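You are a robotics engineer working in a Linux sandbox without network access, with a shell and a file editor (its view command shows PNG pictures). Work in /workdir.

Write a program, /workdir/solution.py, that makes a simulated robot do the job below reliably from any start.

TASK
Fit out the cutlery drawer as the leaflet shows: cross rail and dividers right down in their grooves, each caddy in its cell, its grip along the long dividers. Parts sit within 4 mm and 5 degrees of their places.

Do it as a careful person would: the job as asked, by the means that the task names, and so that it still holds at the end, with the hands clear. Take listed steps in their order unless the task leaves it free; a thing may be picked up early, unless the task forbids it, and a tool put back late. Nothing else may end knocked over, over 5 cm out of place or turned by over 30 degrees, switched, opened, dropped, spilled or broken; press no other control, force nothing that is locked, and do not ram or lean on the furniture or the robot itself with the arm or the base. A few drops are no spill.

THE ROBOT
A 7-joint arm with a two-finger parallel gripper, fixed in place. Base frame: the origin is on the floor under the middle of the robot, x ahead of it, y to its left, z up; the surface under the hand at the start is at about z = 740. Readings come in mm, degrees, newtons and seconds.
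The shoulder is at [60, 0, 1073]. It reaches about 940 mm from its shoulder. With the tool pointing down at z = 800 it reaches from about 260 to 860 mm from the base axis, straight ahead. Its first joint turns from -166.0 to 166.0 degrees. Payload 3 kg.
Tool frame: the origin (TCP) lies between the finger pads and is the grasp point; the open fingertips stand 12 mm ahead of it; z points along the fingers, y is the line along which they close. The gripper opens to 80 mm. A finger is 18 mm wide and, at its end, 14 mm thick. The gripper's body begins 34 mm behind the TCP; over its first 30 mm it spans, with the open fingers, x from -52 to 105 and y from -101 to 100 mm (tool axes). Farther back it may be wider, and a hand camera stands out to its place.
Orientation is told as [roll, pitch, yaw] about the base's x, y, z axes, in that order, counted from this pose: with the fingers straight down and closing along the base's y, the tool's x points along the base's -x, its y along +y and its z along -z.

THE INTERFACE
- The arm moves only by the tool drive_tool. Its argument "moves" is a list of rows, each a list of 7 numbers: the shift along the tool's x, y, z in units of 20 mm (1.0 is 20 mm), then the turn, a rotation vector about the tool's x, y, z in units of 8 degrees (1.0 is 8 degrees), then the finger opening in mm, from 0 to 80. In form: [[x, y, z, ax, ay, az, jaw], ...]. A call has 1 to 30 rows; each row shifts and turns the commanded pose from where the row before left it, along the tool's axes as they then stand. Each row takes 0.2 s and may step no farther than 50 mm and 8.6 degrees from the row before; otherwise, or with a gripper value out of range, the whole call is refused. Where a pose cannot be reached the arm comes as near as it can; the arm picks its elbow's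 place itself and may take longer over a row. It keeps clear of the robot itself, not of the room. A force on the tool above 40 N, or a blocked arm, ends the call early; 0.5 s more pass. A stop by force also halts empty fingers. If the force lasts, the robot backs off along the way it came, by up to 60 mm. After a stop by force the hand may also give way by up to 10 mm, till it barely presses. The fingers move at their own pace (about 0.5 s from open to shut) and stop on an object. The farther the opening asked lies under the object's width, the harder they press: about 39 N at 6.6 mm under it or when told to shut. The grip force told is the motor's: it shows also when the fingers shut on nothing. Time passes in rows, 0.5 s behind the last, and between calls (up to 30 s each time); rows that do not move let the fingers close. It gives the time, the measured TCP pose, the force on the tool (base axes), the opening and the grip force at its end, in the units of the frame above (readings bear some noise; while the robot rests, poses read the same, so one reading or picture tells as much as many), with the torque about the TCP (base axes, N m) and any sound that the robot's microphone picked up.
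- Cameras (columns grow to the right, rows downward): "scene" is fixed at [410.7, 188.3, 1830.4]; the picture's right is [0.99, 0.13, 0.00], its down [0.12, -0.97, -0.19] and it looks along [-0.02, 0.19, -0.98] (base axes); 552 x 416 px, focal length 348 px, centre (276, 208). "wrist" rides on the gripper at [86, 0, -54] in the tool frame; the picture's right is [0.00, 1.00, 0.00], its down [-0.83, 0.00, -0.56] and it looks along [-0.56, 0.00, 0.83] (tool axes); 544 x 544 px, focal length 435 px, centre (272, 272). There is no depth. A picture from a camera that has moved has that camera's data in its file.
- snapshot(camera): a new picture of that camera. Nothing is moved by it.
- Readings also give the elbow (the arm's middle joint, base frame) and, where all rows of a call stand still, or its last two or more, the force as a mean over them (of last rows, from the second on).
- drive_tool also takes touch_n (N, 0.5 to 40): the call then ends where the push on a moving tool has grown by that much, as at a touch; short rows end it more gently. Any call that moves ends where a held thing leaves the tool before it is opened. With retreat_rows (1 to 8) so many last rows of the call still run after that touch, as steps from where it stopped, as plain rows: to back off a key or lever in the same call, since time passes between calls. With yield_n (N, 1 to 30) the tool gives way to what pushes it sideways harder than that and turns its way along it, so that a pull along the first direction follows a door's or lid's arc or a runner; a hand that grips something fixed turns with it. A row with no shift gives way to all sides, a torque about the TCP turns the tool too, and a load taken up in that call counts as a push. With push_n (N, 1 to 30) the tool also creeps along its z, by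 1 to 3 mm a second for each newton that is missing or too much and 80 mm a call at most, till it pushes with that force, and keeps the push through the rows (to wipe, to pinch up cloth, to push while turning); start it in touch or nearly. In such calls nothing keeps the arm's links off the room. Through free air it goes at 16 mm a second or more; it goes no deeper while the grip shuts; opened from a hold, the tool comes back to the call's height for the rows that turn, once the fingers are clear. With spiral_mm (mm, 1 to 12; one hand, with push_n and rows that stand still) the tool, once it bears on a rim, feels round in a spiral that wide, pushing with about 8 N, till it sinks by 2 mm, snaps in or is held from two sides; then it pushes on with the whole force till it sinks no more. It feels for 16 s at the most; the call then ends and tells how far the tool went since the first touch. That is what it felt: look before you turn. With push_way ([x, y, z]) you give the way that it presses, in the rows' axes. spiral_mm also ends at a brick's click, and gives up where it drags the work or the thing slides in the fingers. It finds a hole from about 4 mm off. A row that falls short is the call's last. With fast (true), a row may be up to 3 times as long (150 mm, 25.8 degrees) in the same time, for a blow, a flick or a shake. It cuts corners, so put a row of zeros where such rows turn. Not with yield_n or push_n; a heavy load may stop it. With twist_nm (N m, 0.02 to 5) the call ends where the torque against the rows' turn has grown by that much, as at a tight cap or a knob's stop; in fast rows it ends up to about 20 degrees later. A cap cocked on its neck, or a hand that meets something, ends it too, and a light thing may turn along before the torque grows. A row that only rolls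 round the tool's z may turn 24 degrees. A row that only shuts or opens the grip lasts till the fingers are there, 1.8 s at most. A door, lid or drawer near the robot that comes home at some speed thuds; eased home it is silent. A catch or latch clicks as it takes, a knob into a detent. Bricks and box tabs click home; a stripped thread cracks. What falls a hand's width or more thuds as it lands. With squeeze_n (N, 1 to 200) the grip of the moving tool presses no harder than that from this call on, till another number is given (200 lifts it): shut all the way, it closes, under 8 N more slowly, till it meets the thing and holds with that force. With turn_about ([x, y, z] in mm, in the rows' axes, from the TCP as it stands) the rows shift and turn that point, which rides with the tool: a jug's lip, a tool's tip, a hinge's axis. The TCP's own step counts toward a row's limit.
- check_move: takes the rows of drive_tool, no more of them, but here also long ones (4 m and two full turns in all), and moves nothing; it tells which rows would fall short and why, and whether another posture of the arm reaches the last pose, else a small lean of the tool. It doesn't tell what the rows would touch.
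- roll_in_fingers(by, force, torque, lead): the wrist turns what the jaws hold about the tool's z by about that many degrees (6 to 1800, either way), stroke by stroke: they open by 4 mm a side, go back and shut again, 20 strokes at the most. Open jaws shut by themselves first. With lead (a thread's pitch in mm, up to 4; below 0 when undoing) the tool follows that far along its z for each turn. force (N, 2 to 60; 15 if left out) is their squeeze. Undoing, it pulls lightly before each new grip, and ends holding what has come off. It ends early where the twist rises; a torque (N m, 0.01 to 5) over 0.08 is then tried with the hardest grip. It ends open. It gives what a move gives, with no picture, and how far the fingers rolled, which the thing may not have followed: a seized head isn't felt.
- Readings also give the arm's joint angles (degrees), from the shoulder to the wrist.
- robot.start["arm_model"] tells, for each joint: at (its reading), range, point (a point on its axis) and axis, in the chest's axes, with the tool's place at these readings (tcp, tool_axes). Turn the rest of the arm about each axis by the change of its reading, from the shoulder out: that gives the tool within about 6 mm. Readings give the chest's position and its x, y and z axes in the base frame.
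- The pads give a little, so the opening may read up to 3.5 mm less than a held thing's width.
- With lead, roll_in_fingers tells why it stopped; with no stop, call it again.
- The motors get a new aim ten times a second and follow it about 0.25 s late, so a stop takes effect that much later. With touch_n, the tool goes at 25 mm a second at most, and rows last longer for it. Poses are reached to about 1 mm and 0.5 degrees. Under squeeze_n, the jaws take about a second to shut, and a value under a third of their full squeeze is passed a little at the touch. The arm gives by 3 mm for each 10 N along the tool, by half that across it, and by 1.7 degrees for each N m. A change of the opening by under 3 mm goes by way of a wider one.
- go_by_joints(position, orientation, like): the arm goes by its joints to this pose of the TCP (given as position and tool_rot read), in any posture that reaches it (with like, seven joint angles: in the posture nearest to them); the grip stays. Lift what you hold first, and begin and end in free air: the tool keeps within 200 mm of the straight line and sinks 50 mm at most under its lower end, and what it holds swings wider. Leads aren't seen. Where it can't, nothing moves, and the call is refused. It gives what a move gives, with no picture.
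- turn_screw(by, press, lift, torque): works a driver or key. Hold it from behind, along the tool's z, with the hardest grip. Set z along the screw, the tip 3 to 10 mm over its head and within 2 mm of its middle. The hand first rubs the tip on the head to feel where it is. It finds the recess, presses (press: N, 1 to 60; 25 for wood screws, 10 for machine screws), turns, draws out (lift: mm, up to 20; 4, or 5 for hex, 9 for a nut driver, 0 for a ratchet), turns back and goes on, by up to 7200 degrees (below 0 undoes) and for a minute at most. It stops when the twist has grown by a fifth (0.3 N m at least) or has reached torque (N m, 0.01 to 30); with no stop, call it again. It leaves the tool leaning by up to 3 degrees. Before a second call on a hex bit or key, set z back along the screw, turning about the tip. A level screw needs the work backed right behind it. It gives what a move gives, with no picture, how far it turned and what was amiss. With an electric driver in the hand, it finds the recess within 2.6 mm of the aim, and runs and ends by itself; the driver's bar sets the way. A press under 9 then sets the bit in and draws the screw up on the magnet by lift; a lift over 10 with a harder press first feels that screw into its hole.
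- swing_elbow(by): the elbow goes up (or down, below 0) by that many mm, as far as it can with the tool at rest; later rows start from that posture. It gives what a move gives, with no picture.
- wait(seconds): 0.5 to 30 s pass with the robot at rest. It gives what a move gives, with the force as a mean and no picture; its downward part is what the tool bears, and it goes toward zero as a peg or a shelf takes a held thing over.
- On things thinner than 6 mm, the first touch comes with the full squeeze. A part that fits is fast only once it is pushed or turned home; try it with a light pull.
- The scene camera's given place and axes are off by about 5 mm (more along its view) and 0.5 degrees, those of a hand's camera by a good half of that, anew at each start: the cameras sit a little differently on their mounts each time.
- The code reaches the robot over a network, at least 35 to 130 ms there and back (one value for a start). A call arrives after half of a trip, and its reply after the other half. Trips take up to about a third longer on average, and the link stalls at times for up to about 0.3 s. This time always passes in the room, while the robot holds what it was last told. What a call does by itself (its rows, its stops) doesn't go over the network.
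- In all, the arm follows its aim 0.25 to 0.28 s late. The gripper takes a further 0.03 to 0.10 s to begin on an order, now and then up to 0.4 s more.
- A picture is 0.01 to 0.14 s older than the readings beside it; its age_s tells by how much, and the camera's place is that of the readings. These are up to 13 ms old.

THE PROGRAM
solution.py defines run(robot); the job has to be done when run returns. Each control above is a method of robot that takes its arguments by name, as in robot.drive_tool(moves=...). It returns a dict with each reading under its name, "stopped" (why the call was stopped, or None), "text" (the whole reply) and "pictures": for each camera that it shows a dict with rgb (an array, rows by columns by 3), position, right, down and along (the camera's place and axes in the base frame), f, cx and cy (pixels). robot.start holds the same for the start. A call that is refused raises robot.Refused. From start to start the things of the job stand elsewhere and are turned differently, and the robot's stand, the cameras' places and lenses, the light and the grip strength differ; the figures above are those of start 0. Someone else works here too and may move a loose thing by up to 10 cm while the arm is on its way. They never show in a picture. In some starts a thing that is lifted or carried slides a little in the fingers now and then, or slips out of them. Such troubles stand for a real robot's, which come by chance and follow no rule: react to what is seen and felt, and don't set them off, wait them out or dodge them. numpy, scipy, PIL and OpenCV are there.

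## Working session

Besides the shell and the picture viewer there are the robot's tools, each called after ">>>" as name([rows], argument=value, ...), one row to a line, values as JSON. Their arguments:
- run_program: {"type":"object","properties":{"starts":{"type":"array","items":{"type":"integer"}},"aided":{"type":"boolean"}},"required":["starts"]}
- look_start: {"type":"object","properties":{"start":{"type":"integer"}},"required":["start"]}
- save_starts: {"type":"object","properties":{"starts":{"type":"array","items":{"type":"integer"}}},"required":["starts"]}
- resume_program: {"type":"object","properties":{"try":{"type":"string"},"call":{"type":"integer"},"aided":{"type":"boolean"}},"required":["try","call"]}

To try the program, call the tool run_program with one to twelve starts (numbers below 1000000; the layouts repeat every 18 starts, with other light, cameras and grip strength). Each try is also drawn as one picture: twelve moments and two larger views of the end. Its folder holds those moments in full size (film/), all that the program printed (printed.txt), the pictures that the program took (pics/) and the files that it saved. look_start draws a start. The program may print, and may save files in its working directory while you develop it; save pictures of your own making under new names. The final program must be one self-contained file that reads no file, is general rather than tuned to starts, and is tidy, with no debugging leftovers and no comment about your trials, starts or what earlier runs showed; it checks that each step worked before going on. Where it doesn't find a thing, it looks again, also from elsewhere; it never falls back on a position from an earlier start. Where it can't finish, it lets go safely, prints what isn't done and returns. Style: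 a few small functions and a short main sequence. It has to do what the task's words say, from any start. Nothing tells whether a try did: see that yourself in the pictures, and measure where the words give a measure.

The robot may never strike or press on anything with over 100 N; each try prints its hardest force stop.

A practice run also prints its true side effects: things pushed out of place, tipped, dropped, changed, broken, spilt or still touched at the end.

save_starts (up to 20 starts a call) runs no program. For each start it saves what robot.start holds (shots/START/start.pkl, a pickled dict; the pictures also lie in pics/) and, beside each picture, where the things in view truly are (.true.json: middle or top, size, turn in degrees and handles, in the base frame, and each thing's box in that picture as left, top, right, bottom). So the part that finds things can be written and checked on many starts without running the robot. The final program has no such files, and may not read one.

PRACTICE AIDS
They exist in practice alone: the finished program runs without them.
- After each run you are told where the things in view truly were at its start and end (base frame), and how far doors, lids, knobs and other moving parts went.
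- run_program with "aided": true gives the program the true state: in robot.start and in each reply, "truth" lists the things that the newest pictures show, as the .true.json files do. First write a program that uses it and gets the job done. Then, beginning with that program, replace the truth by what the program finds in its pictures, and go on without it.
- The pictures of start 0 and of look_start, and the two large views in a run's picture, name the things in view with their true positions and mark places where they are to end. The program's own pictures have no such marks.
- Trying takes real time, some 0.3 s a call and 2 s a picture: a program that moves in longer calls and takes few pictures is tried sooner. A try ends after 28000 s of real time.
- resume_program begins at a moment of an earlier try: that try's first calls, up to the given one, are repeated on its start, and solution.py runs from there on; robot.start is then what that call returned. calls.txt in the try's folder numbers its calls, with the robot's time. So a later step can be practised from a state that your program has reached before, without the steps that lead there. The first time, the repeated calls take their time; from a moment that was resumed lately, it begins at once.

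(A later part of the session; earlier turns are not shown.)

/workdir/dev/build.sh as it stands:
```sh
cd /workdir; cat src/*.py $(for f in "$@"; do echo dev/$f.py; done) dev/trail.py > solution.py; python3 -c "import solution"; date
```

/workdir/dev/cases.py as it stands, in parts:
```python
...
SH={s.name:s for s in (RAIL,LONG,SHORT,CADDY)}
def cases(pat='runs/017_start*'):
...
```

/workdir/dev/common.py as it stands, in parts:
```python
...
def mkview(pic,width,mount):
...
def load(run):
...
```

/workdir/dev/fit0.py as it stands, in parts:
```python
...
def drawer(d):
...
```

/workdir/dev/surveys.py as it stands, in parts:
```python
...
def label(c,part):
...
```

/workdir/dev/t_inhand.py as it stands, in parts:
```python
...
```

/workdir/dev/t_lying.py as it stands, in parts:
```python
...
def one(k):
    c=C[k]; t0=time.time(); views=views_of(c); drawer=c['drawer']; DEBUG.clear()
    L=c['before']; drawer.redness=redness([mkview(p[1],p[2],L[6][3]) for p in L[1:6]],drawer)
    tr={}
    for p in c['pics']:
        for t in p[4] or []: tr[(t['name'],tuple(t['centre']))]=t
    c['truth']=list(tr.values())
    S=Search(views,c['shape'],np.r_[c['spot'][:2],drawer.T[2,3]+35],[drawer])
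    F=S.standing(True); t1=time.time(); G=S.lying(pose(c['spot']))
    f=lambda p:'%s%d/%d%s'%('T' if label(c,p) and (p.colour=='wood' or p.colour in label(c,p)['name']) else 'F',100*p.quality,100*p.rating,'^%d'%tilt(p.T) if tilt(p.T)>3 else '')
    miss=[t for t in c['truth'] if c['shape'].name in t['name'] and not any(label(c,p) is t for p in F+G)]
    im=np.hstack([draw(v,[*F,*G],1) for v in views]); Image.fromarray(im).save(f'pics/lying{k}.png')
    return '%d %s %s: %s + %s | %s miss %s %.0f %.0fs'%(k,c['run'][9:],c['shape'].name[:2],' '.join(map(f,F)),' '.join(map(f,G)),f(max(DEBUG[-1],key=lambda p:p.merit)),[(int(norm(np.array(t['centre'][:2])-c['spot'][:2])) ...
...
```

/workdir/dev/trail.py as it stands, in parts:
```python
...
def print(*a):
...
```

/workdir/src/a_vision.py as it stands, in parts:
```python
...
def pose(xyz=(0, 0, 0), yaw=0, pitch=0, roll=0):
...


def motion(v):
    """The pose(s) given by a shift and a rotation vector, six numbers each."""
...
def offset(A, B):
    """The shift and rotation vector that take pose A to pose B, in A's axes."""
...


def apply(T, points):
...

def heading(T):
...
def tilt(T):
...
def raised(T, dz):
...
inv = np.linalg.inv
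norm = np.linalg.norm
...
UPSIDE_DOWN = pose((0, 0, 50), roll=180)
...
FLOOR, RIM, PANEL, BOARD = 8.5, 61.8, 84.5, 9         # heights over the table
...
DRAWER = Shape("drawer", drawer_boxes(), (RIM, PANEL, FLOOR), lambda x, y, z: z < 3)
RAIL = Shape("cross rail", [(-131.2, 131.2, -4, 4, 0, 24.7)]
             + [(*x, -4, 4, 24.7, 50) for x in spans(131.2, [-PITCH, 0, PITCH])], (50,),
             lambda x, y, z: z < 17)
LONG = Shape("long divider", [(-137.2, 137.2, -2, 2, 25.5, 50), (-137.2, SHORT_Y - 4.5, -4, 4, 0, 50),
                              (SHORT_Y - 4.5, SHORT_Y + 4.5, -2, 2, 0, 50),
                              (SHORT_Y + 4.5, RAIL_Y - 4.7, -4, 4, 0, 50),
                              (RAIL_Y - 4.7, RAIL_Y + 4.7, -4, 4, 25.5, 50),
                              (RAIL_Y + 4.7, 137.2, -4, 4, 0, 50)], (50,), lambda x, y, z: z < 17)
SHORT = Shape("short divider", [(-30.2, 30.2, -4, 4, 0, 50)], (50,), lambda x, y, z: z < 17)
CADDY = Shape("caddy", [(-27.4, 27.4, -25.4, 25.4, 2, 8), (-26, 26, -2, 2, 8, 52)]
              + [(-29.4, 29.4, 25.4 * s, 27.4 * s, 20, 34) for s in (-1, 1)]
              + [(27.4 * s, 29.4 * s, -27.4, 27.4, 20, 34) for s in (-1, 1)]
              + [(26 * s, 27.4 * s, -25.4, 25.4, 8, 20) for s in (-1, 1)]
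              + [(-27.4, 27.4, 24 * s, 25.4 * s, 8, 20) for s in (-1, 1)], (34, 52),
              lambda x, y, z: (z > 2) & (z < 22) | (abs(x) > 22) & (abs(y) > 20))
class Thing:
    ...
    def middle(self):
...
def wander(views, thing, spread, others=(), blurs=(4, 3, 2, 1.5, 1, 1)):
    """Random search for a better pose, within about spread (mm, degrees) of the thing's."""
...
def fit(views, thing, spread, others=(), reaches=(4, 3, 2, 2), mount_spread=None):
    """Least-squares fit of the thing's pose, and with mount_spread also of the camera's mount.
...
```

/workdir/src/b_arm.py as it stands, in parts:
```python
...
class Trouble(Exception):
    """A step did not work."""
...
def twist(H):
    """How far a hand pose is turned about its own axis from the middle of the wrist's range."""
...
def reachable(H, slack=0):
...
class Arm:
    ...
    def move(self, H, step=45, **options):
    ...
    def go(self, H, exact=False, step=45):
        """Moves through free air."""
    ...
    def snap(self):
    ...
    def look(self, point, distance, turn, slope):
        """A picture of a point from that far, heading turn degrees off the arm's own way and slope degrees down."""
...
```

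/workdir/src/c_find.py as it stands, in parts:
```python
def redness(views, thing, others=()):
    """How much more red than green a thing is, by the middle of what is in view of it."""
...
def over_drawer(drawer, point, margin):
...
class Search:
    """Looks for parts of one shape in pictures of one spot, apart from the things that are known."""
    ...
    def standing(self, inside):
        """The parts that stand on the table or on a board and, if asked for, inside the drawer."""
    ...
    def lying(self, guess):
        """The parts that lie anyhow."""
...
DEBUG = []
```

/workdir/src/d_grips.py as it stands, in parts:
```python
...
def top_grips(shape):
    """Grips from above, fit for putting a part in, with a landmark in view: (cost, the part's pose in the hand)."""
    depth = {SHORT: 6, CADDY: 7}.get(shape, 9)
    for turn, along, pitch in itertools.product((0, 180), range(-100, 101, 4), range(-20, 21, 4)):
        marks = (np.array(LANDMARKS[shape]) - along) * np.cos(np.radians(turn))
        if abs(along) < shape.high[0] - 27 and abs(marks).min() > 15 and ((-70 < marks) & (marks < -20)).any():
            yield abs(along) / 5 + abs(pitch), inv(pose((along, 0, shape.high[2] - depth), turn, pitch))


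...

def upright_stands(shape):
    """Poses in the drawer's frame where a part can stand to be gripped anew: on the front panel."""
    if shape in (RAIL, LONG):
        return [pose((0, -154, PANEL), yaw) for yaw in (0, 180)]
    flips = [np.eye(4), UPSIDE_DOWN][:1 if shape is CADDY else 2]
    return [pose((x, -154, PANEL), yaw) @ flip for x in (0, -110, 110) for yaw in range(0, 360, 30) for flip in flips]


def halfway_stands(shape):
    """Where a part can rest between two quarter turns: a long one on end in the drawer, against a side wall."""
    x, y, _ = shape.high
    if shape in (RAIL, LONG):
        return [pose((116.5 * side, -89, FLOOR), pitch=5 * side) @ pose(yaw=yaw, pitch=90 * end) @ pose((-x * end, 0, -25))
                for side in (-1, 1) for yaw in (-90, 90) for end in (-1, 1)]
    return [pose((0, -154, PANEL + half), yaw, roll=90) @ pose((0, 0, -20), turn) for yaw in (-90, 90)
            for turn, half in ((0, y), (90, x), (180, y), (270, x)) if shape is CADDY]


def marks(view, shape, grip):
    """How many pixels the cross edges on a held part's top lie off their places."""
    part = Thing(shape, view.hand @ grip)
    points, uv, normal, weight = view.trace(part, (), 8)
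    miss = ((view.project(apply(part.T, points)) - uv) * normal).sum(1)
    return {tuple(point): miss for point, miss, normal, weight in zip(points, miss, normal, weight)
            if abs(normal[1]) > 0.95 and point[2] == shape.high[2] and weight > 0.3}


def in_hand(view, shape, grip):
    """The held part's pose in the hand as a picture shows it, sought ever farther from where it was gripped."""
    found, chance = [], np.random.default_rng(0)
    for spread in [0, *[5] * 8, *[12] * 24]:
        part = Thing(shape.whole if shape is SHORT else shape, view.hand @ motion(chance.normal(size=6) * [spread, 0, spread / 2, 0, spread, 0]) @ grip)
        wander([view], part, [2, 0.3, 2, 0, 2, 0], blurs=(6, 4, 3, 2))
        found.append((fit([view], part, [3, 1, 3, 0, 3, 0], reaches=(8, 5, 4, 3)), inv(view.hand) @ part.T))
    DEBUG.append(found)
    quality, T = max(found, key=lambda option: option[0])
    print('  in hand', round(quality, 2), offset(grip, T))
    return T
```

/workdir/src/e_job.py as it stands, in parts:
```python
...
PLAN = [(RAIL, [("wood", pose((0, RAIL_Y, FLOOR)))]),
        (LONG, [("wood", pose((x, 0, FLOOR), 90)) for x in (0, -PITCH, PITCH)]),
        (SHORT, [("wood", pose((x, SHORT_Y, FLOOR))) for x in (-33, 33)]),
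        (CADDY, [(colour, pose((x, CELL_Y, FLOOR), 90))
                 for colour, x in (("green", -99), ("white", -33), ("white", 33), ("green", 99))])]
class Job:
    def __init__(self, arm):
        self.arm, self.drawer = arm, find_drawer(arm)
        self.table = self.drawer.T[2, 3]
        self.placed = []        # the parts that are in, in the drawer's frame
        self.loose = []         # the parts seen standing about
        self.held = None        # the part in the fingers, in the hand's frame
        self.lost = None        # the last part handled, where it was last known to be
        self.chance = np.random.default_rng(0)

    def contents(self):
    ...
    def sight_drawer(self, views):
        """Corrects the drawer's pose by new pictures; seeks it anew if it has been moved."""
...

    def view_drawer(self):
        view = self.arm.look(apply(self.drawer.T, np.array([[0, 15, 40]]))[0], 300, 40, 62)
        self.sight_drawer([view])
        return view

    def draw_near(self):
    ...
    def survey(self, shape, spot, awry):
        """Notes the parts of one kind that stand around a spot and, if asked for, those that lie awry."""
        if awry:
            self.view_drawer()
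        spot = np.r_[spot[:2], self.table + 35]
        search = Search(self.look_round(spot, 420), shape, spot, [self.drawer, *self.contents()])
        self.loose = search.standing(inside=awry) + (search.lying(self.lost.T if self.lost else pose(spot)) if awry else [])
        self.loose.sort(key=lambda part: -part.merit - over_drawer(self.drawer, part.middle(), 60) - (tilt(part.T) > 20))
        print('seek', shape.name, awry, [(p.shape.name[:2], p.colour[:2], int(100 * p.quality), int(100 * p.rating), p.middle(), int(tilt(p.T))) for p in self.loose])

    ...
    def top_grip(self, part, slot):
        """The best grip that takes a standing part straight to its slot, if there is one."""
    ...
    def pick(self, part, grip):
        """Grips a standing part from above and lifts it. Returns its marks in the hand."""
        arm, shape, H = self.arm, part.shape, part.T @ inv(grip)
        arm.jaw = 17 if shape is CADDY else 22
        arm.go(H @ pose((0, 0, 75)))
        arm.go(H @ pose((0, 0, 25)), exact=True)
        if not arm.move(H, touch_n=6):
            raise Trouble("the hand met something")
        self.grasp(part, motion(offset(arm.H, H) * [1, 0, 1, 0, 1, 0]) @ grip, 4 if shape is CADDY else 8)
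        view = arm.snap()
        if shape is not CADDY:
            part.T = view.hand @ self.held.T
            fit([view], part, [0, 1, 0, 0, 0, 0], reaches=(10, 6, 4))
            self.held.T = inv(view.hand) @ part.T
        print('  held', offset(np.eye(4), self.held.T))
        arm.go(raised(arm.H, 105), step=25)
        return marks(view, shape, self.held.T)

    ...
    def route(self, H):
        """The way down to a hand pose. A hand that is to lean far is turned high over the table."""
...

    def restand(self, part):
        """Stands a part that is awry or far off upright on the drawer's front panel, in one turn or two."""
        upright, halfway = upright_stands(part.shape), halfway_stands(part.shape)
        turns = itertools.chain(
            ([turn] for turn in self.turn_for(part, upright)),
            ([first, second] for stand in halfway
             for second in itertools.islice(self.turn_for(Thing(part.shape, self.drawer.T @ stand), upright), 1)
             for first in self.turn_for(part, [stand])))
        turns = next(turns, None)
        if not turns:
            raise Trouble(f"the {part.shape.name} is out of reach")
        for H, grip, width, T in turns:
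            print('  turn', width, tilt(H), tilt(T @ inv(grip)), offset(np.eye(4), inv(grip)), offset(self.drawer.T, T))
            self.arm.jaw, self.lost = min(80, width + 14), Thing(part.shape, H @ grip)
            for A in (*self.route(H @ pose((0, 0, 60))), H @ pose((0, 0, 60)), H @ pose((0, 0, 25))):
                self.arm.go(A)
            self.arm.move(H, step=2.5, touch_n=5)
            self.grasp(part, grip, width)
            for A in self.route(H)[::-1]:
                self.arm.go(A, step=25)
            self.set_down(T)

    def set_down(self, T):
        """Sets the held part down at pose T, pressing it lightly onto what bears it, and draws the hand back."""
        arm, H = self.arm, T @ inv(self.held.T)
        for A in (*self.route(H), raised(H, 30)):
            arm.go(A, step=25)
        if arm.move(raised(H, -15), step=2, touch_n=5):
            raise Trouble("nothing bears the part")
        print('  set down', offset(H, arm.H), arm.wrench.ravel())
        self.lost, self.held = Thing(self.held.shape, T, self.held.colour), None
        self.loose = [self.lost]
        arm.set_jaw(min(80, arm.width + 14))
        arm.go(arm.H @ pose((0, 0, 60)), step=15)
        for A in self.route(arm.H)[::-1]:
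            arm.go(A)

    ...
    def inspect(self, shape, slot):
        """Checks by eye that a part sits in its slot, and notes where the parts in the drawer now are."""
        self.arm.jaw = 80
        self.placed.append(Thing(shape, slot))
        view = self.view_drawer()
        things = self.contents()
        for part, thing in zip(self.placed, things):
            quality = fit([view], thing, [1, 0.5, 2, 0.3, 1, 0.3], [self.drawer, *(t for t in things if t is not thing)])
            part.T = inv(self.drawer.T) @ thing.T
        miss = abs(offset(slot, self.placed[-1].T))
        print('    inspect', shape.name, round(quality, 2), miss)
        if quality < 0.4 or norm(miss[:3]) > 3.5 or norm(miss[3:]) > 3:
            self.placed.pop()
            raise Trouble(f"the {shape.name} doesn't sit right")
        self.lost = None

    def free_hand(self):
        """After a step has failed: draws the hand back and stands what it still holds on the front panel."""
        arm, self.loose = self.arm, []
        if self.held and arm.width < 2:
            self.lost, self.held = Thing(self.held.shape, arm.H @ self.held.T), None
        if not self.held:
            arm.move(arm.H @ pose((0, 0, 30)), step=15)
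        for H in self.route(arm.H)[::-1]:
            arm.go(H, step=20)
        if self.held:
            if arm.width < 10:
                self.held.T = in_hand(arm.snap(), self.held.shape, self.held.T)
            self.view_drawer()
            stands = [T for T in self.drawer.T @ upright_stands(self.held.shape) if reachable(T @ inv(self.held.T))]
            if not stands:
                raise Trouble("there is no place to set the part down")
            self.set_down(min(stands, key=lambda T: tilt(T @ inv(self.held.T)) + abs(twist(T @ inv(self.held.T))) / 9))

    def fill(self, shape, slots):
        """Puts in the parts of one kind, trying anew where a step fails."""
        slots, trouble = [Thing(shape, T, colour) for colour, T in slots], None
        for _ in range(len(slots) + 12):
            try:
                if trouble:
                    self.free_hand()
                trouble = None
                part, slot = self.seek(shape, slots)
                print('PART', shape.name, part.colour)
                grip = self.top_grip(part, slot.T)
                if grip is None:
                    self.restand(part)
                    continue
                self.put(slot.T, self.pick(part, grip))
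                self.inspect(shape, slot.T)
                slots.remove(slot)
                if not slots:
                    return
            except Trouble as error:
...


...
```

View /workdir/pics/m.png

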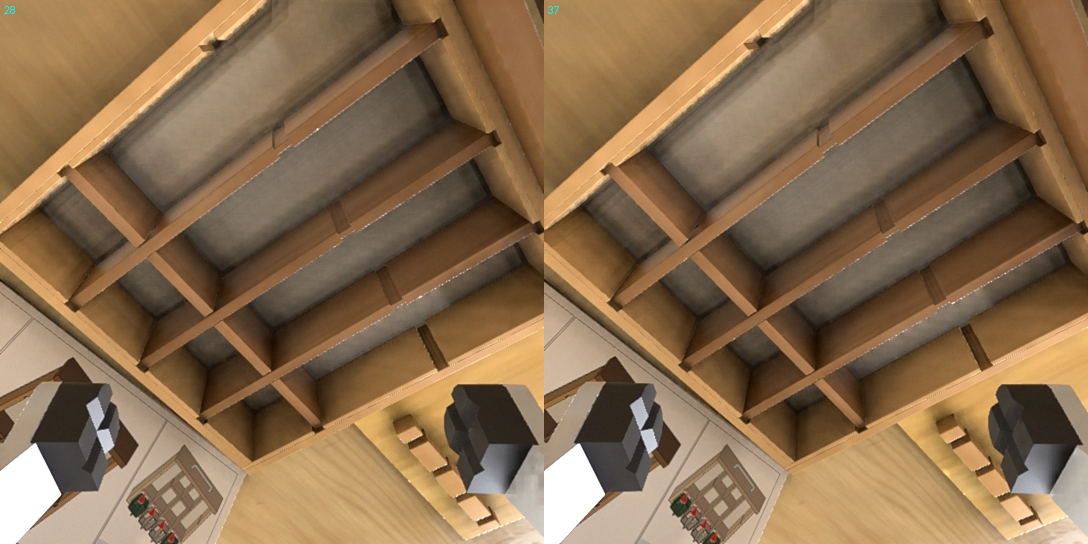

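```bash
cd /workdir && python3 - <<'EOF'
p='src/d_grips.py'; s=open(p).read()
s=s.replace("depth = {SHORT: 6, CADDY: 7}.get(shape, 9)","depth = 7 if shape is CADDY else 16")
s=s.replace('''    """How many pixels the cross edges on a held part's top lie off their places."""
    part = Thing(shape, view.hand @ grip)''','''    """How many pixels the cross edges of a held part lie off their places."""
    part = Thing(shape.whole, view.hand @ grip)''')
s=s.replace("if abs(normal[1]) > 0.95 and point[2] == shape.high[2] and weight > 0.3}","if abs(normal[1]) > 0.95 and weight > 0.3}")
a=s.index('    found, chance = []'); b=s.index('    DEBUG.append(found)')
s=s[:a]+'''    found, chance = [], np.random.default_rng(0)
    for drop in [0, *range(20)]:
        slide = motion([0, 0, -drop, 0, 0, 0] + chance.normal(size=6) * [1, 0, 0, 0, 1, 0] * min(drop, 3))
        part = Thing(shape.whole if shape is SHORT else shape, view.hand @ slide @ grip)
        wander([view], part, [2, 0.3, 2, 0, 2, 0], blurs=(6, 4, 3, 2))
        quality = fit([view], part, [3, 1, 3, 0, 3, 0], reaches=(8, 5, 4, 3))
        T = inv(view.hand) @ part.T
        misses = np.array([*marks(view, shape, T).values()])
        found.append((quality + (abs(misses) < 1.5).sum() / (100 if shape is CADDY else 40) - drop / 400, T))
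'''+s[b:]
open(p,'w').write(s)

p='src/e_job.py'; s=open(p).read()
s=s.replace('''    def view_drawer(self):
        view = self.arm.look(apply(self.drawer.T, np.array([[0, 15, 40]]))[0], 300, 40, 62)
        self.sight_drawer([view])
        return view
''','''    def view_drawer(self):
        views = [self.arm.look(apply(self.drawer.T, np.array([[0, 15, 40]]))[0], 300, turn, 62) for turn in (45, -30)]
        self.sight_drawer(views)
        return views
''')
a=s.index('        self.placed.append(Thing(shape, slot))'); b=s.index('        self.lost = None\n\n    def free_hand')
s=s[:a]+'''        self.placed.append(Thing(shape, slot))
        views = self.view_drawer()
        things = self.contents()
        for part, thing in zip(self.placed, things):
            fit(views, thing, [1, 0.5, 0, 0, 0, 0.3], [self.drawer, *(other for other in things if other is not thing)])
            part.T = inv(self.drawer.T) @ thing.T
        quality = fit(views, things[-1], [1, 0.5, 2, 0.3, 1, 0.3], [self.drawer, *things[:-1]])
        miss = offset(self.drawer.T @ slot, things[-1].T)
        print('    inspect', shape.name, round(quality, 2), miss)
        if quality < 0.45 or norm(miss[:3]) > 3.5 or norm(miss[3:]) > 3:
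            self.placed.pop()
            raise Trouble(f"the {shape.name} doesn't sit right")
'''+s[b:]
open(p,'w').write(s)
p='dev/t_lying.py'; s=open(p).read()
s=s.replace("    im=np.hstack","    pickle.dump((c['run'],c['shape'].name,drawer.T,[(p.shape.name,p.T,p.colour,bool(label(c,p))) for p in F+G]),open(f'dev/case{k}.pkl','wb'))\n    im=np.hstack")
open(p,'w').write(s)
EOF
export OMP_NUM_THREADS=1; python3 dev/t_inhand.py 'runs/01[89]_*' c | cut -c1-110 | awk '{$1=substr($1,10)} 1' | cut -c1-70 | paste - - ; timeout 400 python3 dev/t_lying.py 0 2 3 6 8 9 10 12 15 16 18 19 21 22 24 25 27 29 30 32
```

```text
14 48 ca 1.14[-0. -0.3 -0.1] 1.14[-0. -0.3 -0.1] 1.06[ 3. -4.3 1.5] 0.	14 53 ca 1.13[-0.6 -1.4 1.8] 1.13[-0.6 -1.4 1.8] 0.91[ 1.2 -3.8 2.7] 0
14 61 ca 1.07[ 0.1 -0.6 -0.5] 1.09[ 0.7 -1.3 -0.3] 0.70[ -9. -14.4 6.3	14 69 ca 1.12[ 0.1 -0.7 0.1] 1.12[ 0.1 -0.7 0.1] 0.98[ 3.2 -4.7 1.7] 0
6 48 ca 1.03[-0.1 -0. -0.2] 1.04[-0. -0.1 -0.2] 0.95[ 3.1 -4.3 1.4] 0.	6 58 ca 1.06[-0.2 -0.1 0. ] 1.06[-0.2 -0.1 0. ] 1.00[ 1.2 -2. 0.6] 0.9
6 63 ca 1.16[ 0.2 -0.9 0.1] 1.17[ 0.2 -0.9 0.1] 1.00[ 2. -3.2 1. ] 0.6	6 68 ca 0.96[-1.5 2.7 2.2] 1.01[0.4 0.2 3.2] 1.00[-1.5 2.7 2.2] 0.89[ 
7 26 lo 0.96[ 0.4 -0.9 -2.1] 0.96[ 0.3 -0.7 -2.4] 0.71[-2.6 -1.8 -1.5]	7 53 sh 1.03[ 0.7 -4.2 0.3] 1.05[ 0.7 -4.2 0.3] 0.84[ 2.7 -7.1 1.5] 0.
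7 75 ca 1.04[-0.9 -0.5 -0.4] 1.04[-0.9 -0.5 -0.4] 0.97[ 0.2 -1.9 0.6] 	7 80 ca 0.97[ 0.1 -0.7 0.9] 1.04[ 0. -0.6 0.8] 0.86[ 11.6 -18.2 9.6] 0
7 85 ca 1.02[-0.7 1.2 2.4] 1.02[-0.7 1.2 2.4] 1.01[-8.1 -1.4 0. ] 0.89	7 91 ca 1.09[ 0.6 -1. 1.5] 1.09[ 0.6 -1. 1.5] 0.97[-6.2 -3.5 1.7] 0.85
7 97 ca 1.18[ 0.3 -1.3 -0.3] 1.18[ 0.3 -1.3 -0.3] 1.10[-10.8 -5.5 -1.9	7 110 ca 0.96[-0.4 -0.5 -0.6] 1.03[ 2.3 -4.4 0.3] 0.96[-0.4 -0.5 -0.6]
9 48 ca 0.90[ 0.6 -0.5 1.1] 1.05[ 0. -0.4 0.1] 0.94[ 2.3 -3.4 1.1] 0.8	9 53 ca 1.08[ 0.4 -0.1 -0.1] 1.09[ 0.4 -0.1 -0.1] 0.97[ 3. -3.4 1.1] 0
9 63 ca 1.16[ 0.3 -0.7 0.2] 1.16[ 0.3 -0.7 0.2] 1.00[ 2.6 -3.8 1.3] 0.	9 68 ca 1.13[ 0.4 -1.3 -0.6] 1.13[ 0.4 -1.3 -0.6] 0.94[ 2.2 -3.7 0.2] 
0 48 ca 1.02[-0.5 0.1 3.7] 1.06[-0.5 0.1 3.7] 0.96[ 2.1 -3.2 5.2] 0.93	0 56 ca 0.95[-0. -0.6 -0.2] 0.95[-0. -0.6 -0.2] 0.67[ 3.4 -4.4 2.1] 0.
0 67 ca 0.96[ 0.3 -0.4 -0. ] 0.97[ 0.3 -0.4 0. ] 0.86[ 5.8 -7.5 2.8] 0	0 75 ca 0.92[ 1.1 -1.8 0.9] 1.02[ 5.9 -7.9 3.3] 0.97[ 8.2 -10.9 4.5] 0
1 76 sh 0.99[ 0.3 -3.9 0.8] 1.02[ 0.3 -3.9 0.8] 0.6s	1 95 ca 1.09[-0.3 -0.5 0.3] 1.09[-0.3 -0.5 0.3] 0.97[ 0.9 -2.2 1.1] 0.
1 100 ca 1.06[ 0.2 -0.3 0.6] 1.07[ 0.2 -0.3 0.6] 1.04[ 2.3 -3. 1.2] 0.	1 105 ca 1.10[-2.1 3.4 2.1] 1.10[-2.1 3.5 2.1] 0.94[ 6.5 -8.7 7.9] 0.9
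1 116 ca 1.30[ 0.7 -1.2 1.3] 1.30[ 0.7 -1.2 1.3] 0.80[ 1.4 -2.1 -0.8] 	10 48 ca 1.09[ 0.2 -0.5 0. ] 1.09[ 0.2 -0.5 0. ] 0.89[ 3.8 -4.8 1.9] 0
10 53 ca 1.06[-0.4 -0.8 -0. ] 1.07[-0.4 -0.8 -0. ] 0.88[ 13.7 -18.9 8.	10 58 ca 1.12[-1. 0.2 -0.3] 1.12[-1. 0.2 -0.3] 1.04[ 2.4 -4. 1.2] 0.91
10 63 ca 0.96[-3.3 8.6 4.5] 0.96[-3.3 8.6 4.5] 0.81[ 9.3 -7.5 13.8] 0.	15 40 sh 0.57[ 3.4 -2.7 2. ] 1.00[ 0. -17.2 -0.8] 0.96[ 0.1 -15.6 -3.2
17 35 sh 0.97[ 1.3 -1.4 0.9] 0.97[ 1.3 -1.4 0.9] 0.75[ 2.5 -4.3 -0.3] 	17 57 ca 1.05[-1. -0.8 0.2] 1.05[-1. -0.8 0.2] 0.97[ 1.6 -4.2 1.7] 0.9
17 62 ca 1.04[-0. -0.7 -0.1] 1.04[-0. -0.7 -0.1] 0.99[ 8.4 -11.2 4.4] 	17 67 ca 1.07[ 0.9 -1.4 1.1] 1.07[ 0.9 -1.4 1.1] 0.94[ 5.6 -7.7 4.6] 0
17 72 ca 1.07[ 1. -1.4 0.3] 1.09[ 1.1 -1.6 0.4] 0.83[ 7.9 -9.9 4.2] 0.	
0 0 cr: T92/43 T92/30 + T80/57^90 | F38/35^85 miss [] 11 20s
2 0 ca: T76/61 T68/61 T75/30 +  | F44/41^55 miss [(247, 766, 0)] 6 10s
3 1 lo: T90/46 T88/39 +  | F98/19^164 miss [(305, 774, 0), (257, 774, 0)] 9 13s
6 2 cr:  + T90/57^97 | F71/28^148 miss [] 5 16s
8 2 ca: T80/53 T71/55 + T55/32^95 | F39/25^142 miss [(353, 775, 0)] 4 12s
9 3 cr:  + T86/54^13 | F93/17^177 miss [] 6 20s
10 3 sh: F60/37 + T82/52^90 F67/42^168 | F49/46^97 miss [(334, 774, 0)] 4 13s
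12 4 lo: T83/55 T83/48 T85/44 + T78/53^90 F62/36^113 | F66/26^75 miss [] 15 26s
15 5 lo:  + T86/45^11 | F58/37^110 miss [(338, 774, 0), (289, 774, 0)] 6 19s
16 5 sh:  + F64/48^89 F60/43^89 F61/43^86 F56/48^168 | F46/34^89 miss [(347, 774, 0), (422, 774, 0)] 1 13s
18 6 cr: T97/34 + T88/58^101 F99/22^10 | F60/20^141 miss [] 7 27s
19 6 sh:  + T89/57^90 F87/64^101 F70/48^101 | F55/20^73 miss [(310, 774, 0)] 2 15s
21 8 lo: T88/37 + T91/33 | F75/26^177 miss [(344, 774, 0), (294, 774, 0)] 8 21s
22 8 sh: T94/43 + T85/45^102 F57/49^92 | F54/40^92 miss [] 3 12s
24 9 lo: T96/51 T94/45 +  | F66/27^66 miss [(300, 774, 0), (78, 765, 48)] 12 14s
25 9 sh: F77/45 F92/33 F77/32 + T92/68^90 F73/41^89 | F45/37^175 miss [(400, 774, 0)] 3 12s
27 10 cr: T89/48 T92/38 T60/52 T88/29 +  | F50/35^166 miss [] 17 19s
29 11 lo: T96/26 + T94/45 | F88/12^179 miss [(333, 774, 0), (283, 774, 0)] 9 23s
30 11 sh: T91/46 F90/42 F74/45 F94/33 F78/37 + F66/49 | F54/30^144 miss [(357, 774, 0)] 5 12s
32 12 cr: T93/45 T95/27 + T91/57^68 | F46/25^25 miss [] 11 21s
```

```bash
cd /workdir && python3 - <<'EOF'
p='src/d_grips.py'; s=open(p).read()
s=s.replace('''        found.append((quality + (abs(misses) < 1.5).sum() / (100 if shape is CADDY else 40) - drop / 400, T))
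''','''        aside = abs((T @ inv(grip))[0, 3])
        found.append((quality + (abs(misses) < 1.5).sum() / (100 if shape is CADDY else 40) - aside / 25 - drop / 400, T))
''')
open(p,'w').write(s)
EOF
cat > dev/t_plan.py <<'EOF'
exec(open('dev/cases.py').read())
import multiprocessing as mp
class Stub:
    def can_follow(s,p): return all(map(reachable,p))
def job_for(DT,loose,placed=()):
    j=Job.__new__(Job); j.arm=Stub(); j.drawer=Thing(DRAWER,DT); j.table=DT[2,3]; j.placed=list(placed); j.loose=loose; j.chance=np.random.default_rng(0); j.held=j.lost=None
    return j
def all_cases():
    out=[]
    for k in (0,6,9,12,15,18,21,29,32,8,10,19,22,25):
        run,name,DT,F=pickle.load(open(f'dev/case{k}.pkl','rb'))
        F=[Thing(SH[n],T,c) for n,T,c,ok in F if ok]; out.append((k,DT,F[-1],F[:-1]))
    return out+pickle.load(open('dev/more_cases.pkl','rb')) if glob.glob('dev/more_cases.pkl') else out
def one(i):
    k,DT,part,loose=all_cases()[i]
    if not isinstance(part,Thing): part,loose=Thing(SH[part[0]],part[1]),[Thing(SH[n],T) for n,T in loose]
    t0=time.time(); placed=[]
    for sh,slots in PLAN:
        if sh is part.shape: break
        placed+=[Thing(sh,T) for _,T in slots]
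    j=job_for(DT,loose,placed if k not in (8,22,25) and part.shape is not LONG else []); slot=dict(PLAN)[part.shape][0][1]
    rel=inv(DT)@Thing(part.shape,part.T).T; head='%s %s at %s tilt %d slope %d hd %d:'%(k,part.shape.name[:2],apply(inv(DT),part.middle()[None])[0].astype(int),tilt(part.T),np.degrees(np.arcsin(part.T[2,0])),heading(rel))
    if j.top_grip(part,slot) is not None: return head+' top grip'
    turns=j.plan_turns(part)
    return head+(' NONE' if not turns else ' '.join('[w%d %d>%d to %s]'%(w,tilt(H),tilt(T@inv(g)),(inv(DT)@T)[:3,3].astype(int)) for H,g,w,T in turns))+' %.0fs'%(time.time()-t0)
if __name__=='__main__':
  with mp.Pool(2) as P:
    for r in P.imap(one,[int(a) for a in sys.argv[1:]] or range(len(all_cases()))): print(r,flush=True)
EOF
python3 - <<'EOF'
p='/workdir/src/e_job.py'; s=open(p).read()
s=s.replace('''    def restand(self, part):
        """Stands a part that is awry or far off upright on the drawer's front panel, in one turn or two."""
''','''    def plan_turns(self, part):
''').replace('''        turns = next(turns, None)
        if not turns:''','''        return next(turns, None)

    def restand(self, part):
        """Stands a part that is awry or far off upright on the drawer's front panel, in one turn or two."""
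        turns = self.plan_turns(part)
        if not turns:''')
open(p,'w').write(s)
EOF
cat > /tmp/more.py <<'EOF'
exec(open('dev/cases.py').read())
out=[]
for run,idx,sh in (('019_start2',(12,13,14),RAIL),('019_start15',(45,46,47),SHORT)):
    import re
    L=load(run); m=re.search(r'drawer [\d.]+ \[(.*?)\] ([-\d.]+) mount',open(f'runs/{run}/log.txt').read()); drawer=Thing(DRAWER,pose([float(x) for x in m[1].split()],float(m[2])))
    drawer.redness=redness([mkview(p[1],p[2],L[6][3]) for p in L[1:6]],drawer)
    views=[mkview(*L[i][1:4]) for i in idx]; v=views[1]; spot=v.T[:3,3]+420*v.T[:3,2]
    S=Search(views,sh,spot,[drawer]); F=S.standing(False); G=S.lying(pose(spot)); G=[g for g in G if sh is RAIL or g.middle()[2]<750]
    out.append((run,drawer.T,(sh.name,G[0].T),[(p.shape.name,p.T) for p in F if sh is RAIL]))
pickle.dump(out,open('dev/more_cases.pkl','wb'))
EOF
export OMP_NUM_THREADS=1; python3 /tmp/more.py; timeout 450 python3 dev/t_plan.py
```

```text
0 cr at [-193  -14   13] tilt 90 slope 0 hd -82: NONE 51s
6 cr at [ 45 -23  44] tilt 97 slope 13 hd -27:[w50 18>54 to [-127 -114  139]] [w8 80>10 to [   0 -153   84]] 8s
9 cr at [-24  -6  62] tilt 13 slope 13 hd 165:[w8 13>0 to [   0 -154   84]] 3s
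12 lo at [-354  -52   28] tilt 90 slope 0 hd 88: NONE 53s
15 lo at [-76  -5  61] tilt 11 slope -11 hd 87:[w8 11>0 to [   0 -154   84]] 4s
18 cr at [-73  42  47] tilt 101 slope 13 hd 128:[w50 12>75 to [-127 -114  139]] [w8 80>10 to [   0 -153   84]] 9s
21 lo at [-152   -3   24] tilt 0 slope 0 hd 88: NONE 55s
29 lo at [-24   0  87] tilt 0 slope 0 hd 90: top grip
32 cr at [-162  -19   55] tilt 68 slope 11 hd -62:[w50 22>75 to [-127 -114  139]] [w8 40>50 to [   0 -154   84]] 9s
8 ca at [-60 -53  35] tilt 95 slope 84 hd -58:[w55 15>80 to [   0 -153   84]] 2s
10 sh at [216  -9  12] tilt 90 slope 0 hd -133:[w60 20>70 to [   0 -154  134]] 2s
19 sh at [195 -73   4] tilt 90 slope 0 hd -72:[w60 30>60 to [-110 -153  134]] 2s
22 sh at [ 171 -114   10] tilt 102 slope 1 hd -83:[w60 37>40 to [   0 -153   84]] 2s
25 sh at [ 85 -25  12] tilt 90 slope 0 hd 151: NONE 2s
019_start2 cr at [208  37  25] tilt 119 slope 0 hd -80: NONE 34s
019_start15 sh at [  94 -214    3] tilt 90 slope 0 hd 35: NONE 2s
```

```bash
cd /workdir && python3 - <<'EOF'
p='src/e_job.py'; s=open(p).read()
s=s.replace('''        self.lost = None        # the last part handled, where it was last known to be
''','''        self.lost = None        # the last part handled, where it was last known to be
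        self.origin = None      # where the held part stood
''')
s=s.replace('''        view = arm.snap()
        if shape is not CADDY:
            part.T = view.hand @ self.held.T
            fit([view], part, [0, 1, 0, 0, 0, 0], reaches=(10, 6, 4))
            self.held.T = inv(view.hand) @ part.T
''','''        view = arm.snap()
        if shape is not CADDY:
            part.T = view.hand @ self.held.T
            fit([view], part, [0, 1, 0, 0, 0, 0], reaches=(10, 6, 4))
            self.held.T = inv(view.hand) @ part.T
        self.origin = None if over_drawer(self.drawer, part.middle(), 0) else arm.H @ self.held.T
''')
a=s.index('        if self.held:\n            if arm.width < 10'); b=s.index('    def fill(')
s=s[:a]+'''        if self.held:
            if arm.width < 10:
                self.held.T = in_hand(arm.snap(), self.held.shape, self.held.T)
            stand, self.origin = self.origin, None
            if stand is None or not reachable(stand @ inv(self.held.T), slack=6):
                self.view_drawer()
                hands = [T @ inv(self.held.T) for T in self.drawer.T @ upright_stands(self.held.shape)]
                stand = min(hands, key=lambda H: tilt(H) + abs(twist(H)) / 9 + 999 * (not reachable(H))) @ self.held.T
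            self.set_down(stand)

'''+s[b:]
s=s.replace('''"""After a step has failed: draws the hand back and stands what it still holds on the front panel."""''','''"""After a step has failed: draws the hand back, and stands what it still holds where it came from or on the drawer."""''')
s=s.replace('''        for A in (*self.route(H), raised(H, 30)):
            arm.go(A, step=25)
        if arm.move(raised(H, -15), step=2, touch_n=5):
            raise Trouble("nothing bears the part")
        print('  set down', offset(H, arm.H), arm.wrench.ravel())
''','''        for A in self.route(H):
            arm.go(A, step=25)
        arm.go(raised(H, 30), exact=True, step=25)
        borne = not arm.move(raised(H, -15), step=2, touch_n=5)
        print('  set down', offset(H, arm.H), arm.wrench.ravel())
        if not borne or arm.H[2, 3] > H[2, 3] + 11:
            raise Trouble(f"the {self.held.shape.name} can't be set down")
''')
s=s.replace("self.loose.sort(key=lambda part: -part.merit - over_drawer(self.drawer, part.middle(), 60) - (tilt(part.T) > 20))",
"self.loose.sort(key=lambda part: (tilt(part.T) < 20, part.merit < 0.3, norm(part.middle() - self.drawer.middle())))")
open(p,'w').write(s)
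p='src/d_grips.py'; s=open(p).read()
a=s.index('def upright_stands'); b=s.index('def halfway_stands')
s=s[:a]+'''def upright_stands(shape):
    """Poses in the drawer's frame where a part can stand to be gripped anew: on the front panel or the back wall."""
    ledges = (-154, PANEL), (141, RIM)
    if shape in (RAIL, LONG):
        return [pose((0, *ledge), yaw) for ledge in ledges for yaw in (0, 180)]
    flips = [np.eye(4), UPSIDE_DOWN][:1 if shape is CADDY else 2]
    return [pose((x, *ledge), yaw) @ flip for ledge in ledges for x in (-100, 33, 100) for yaw in range(0, 360, 30) for flip in flips]


'''+s[b:]
open(p,'w').write(s)
EOF
sh dev/build.sh
```

```text
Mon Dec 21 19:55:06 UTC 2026
```

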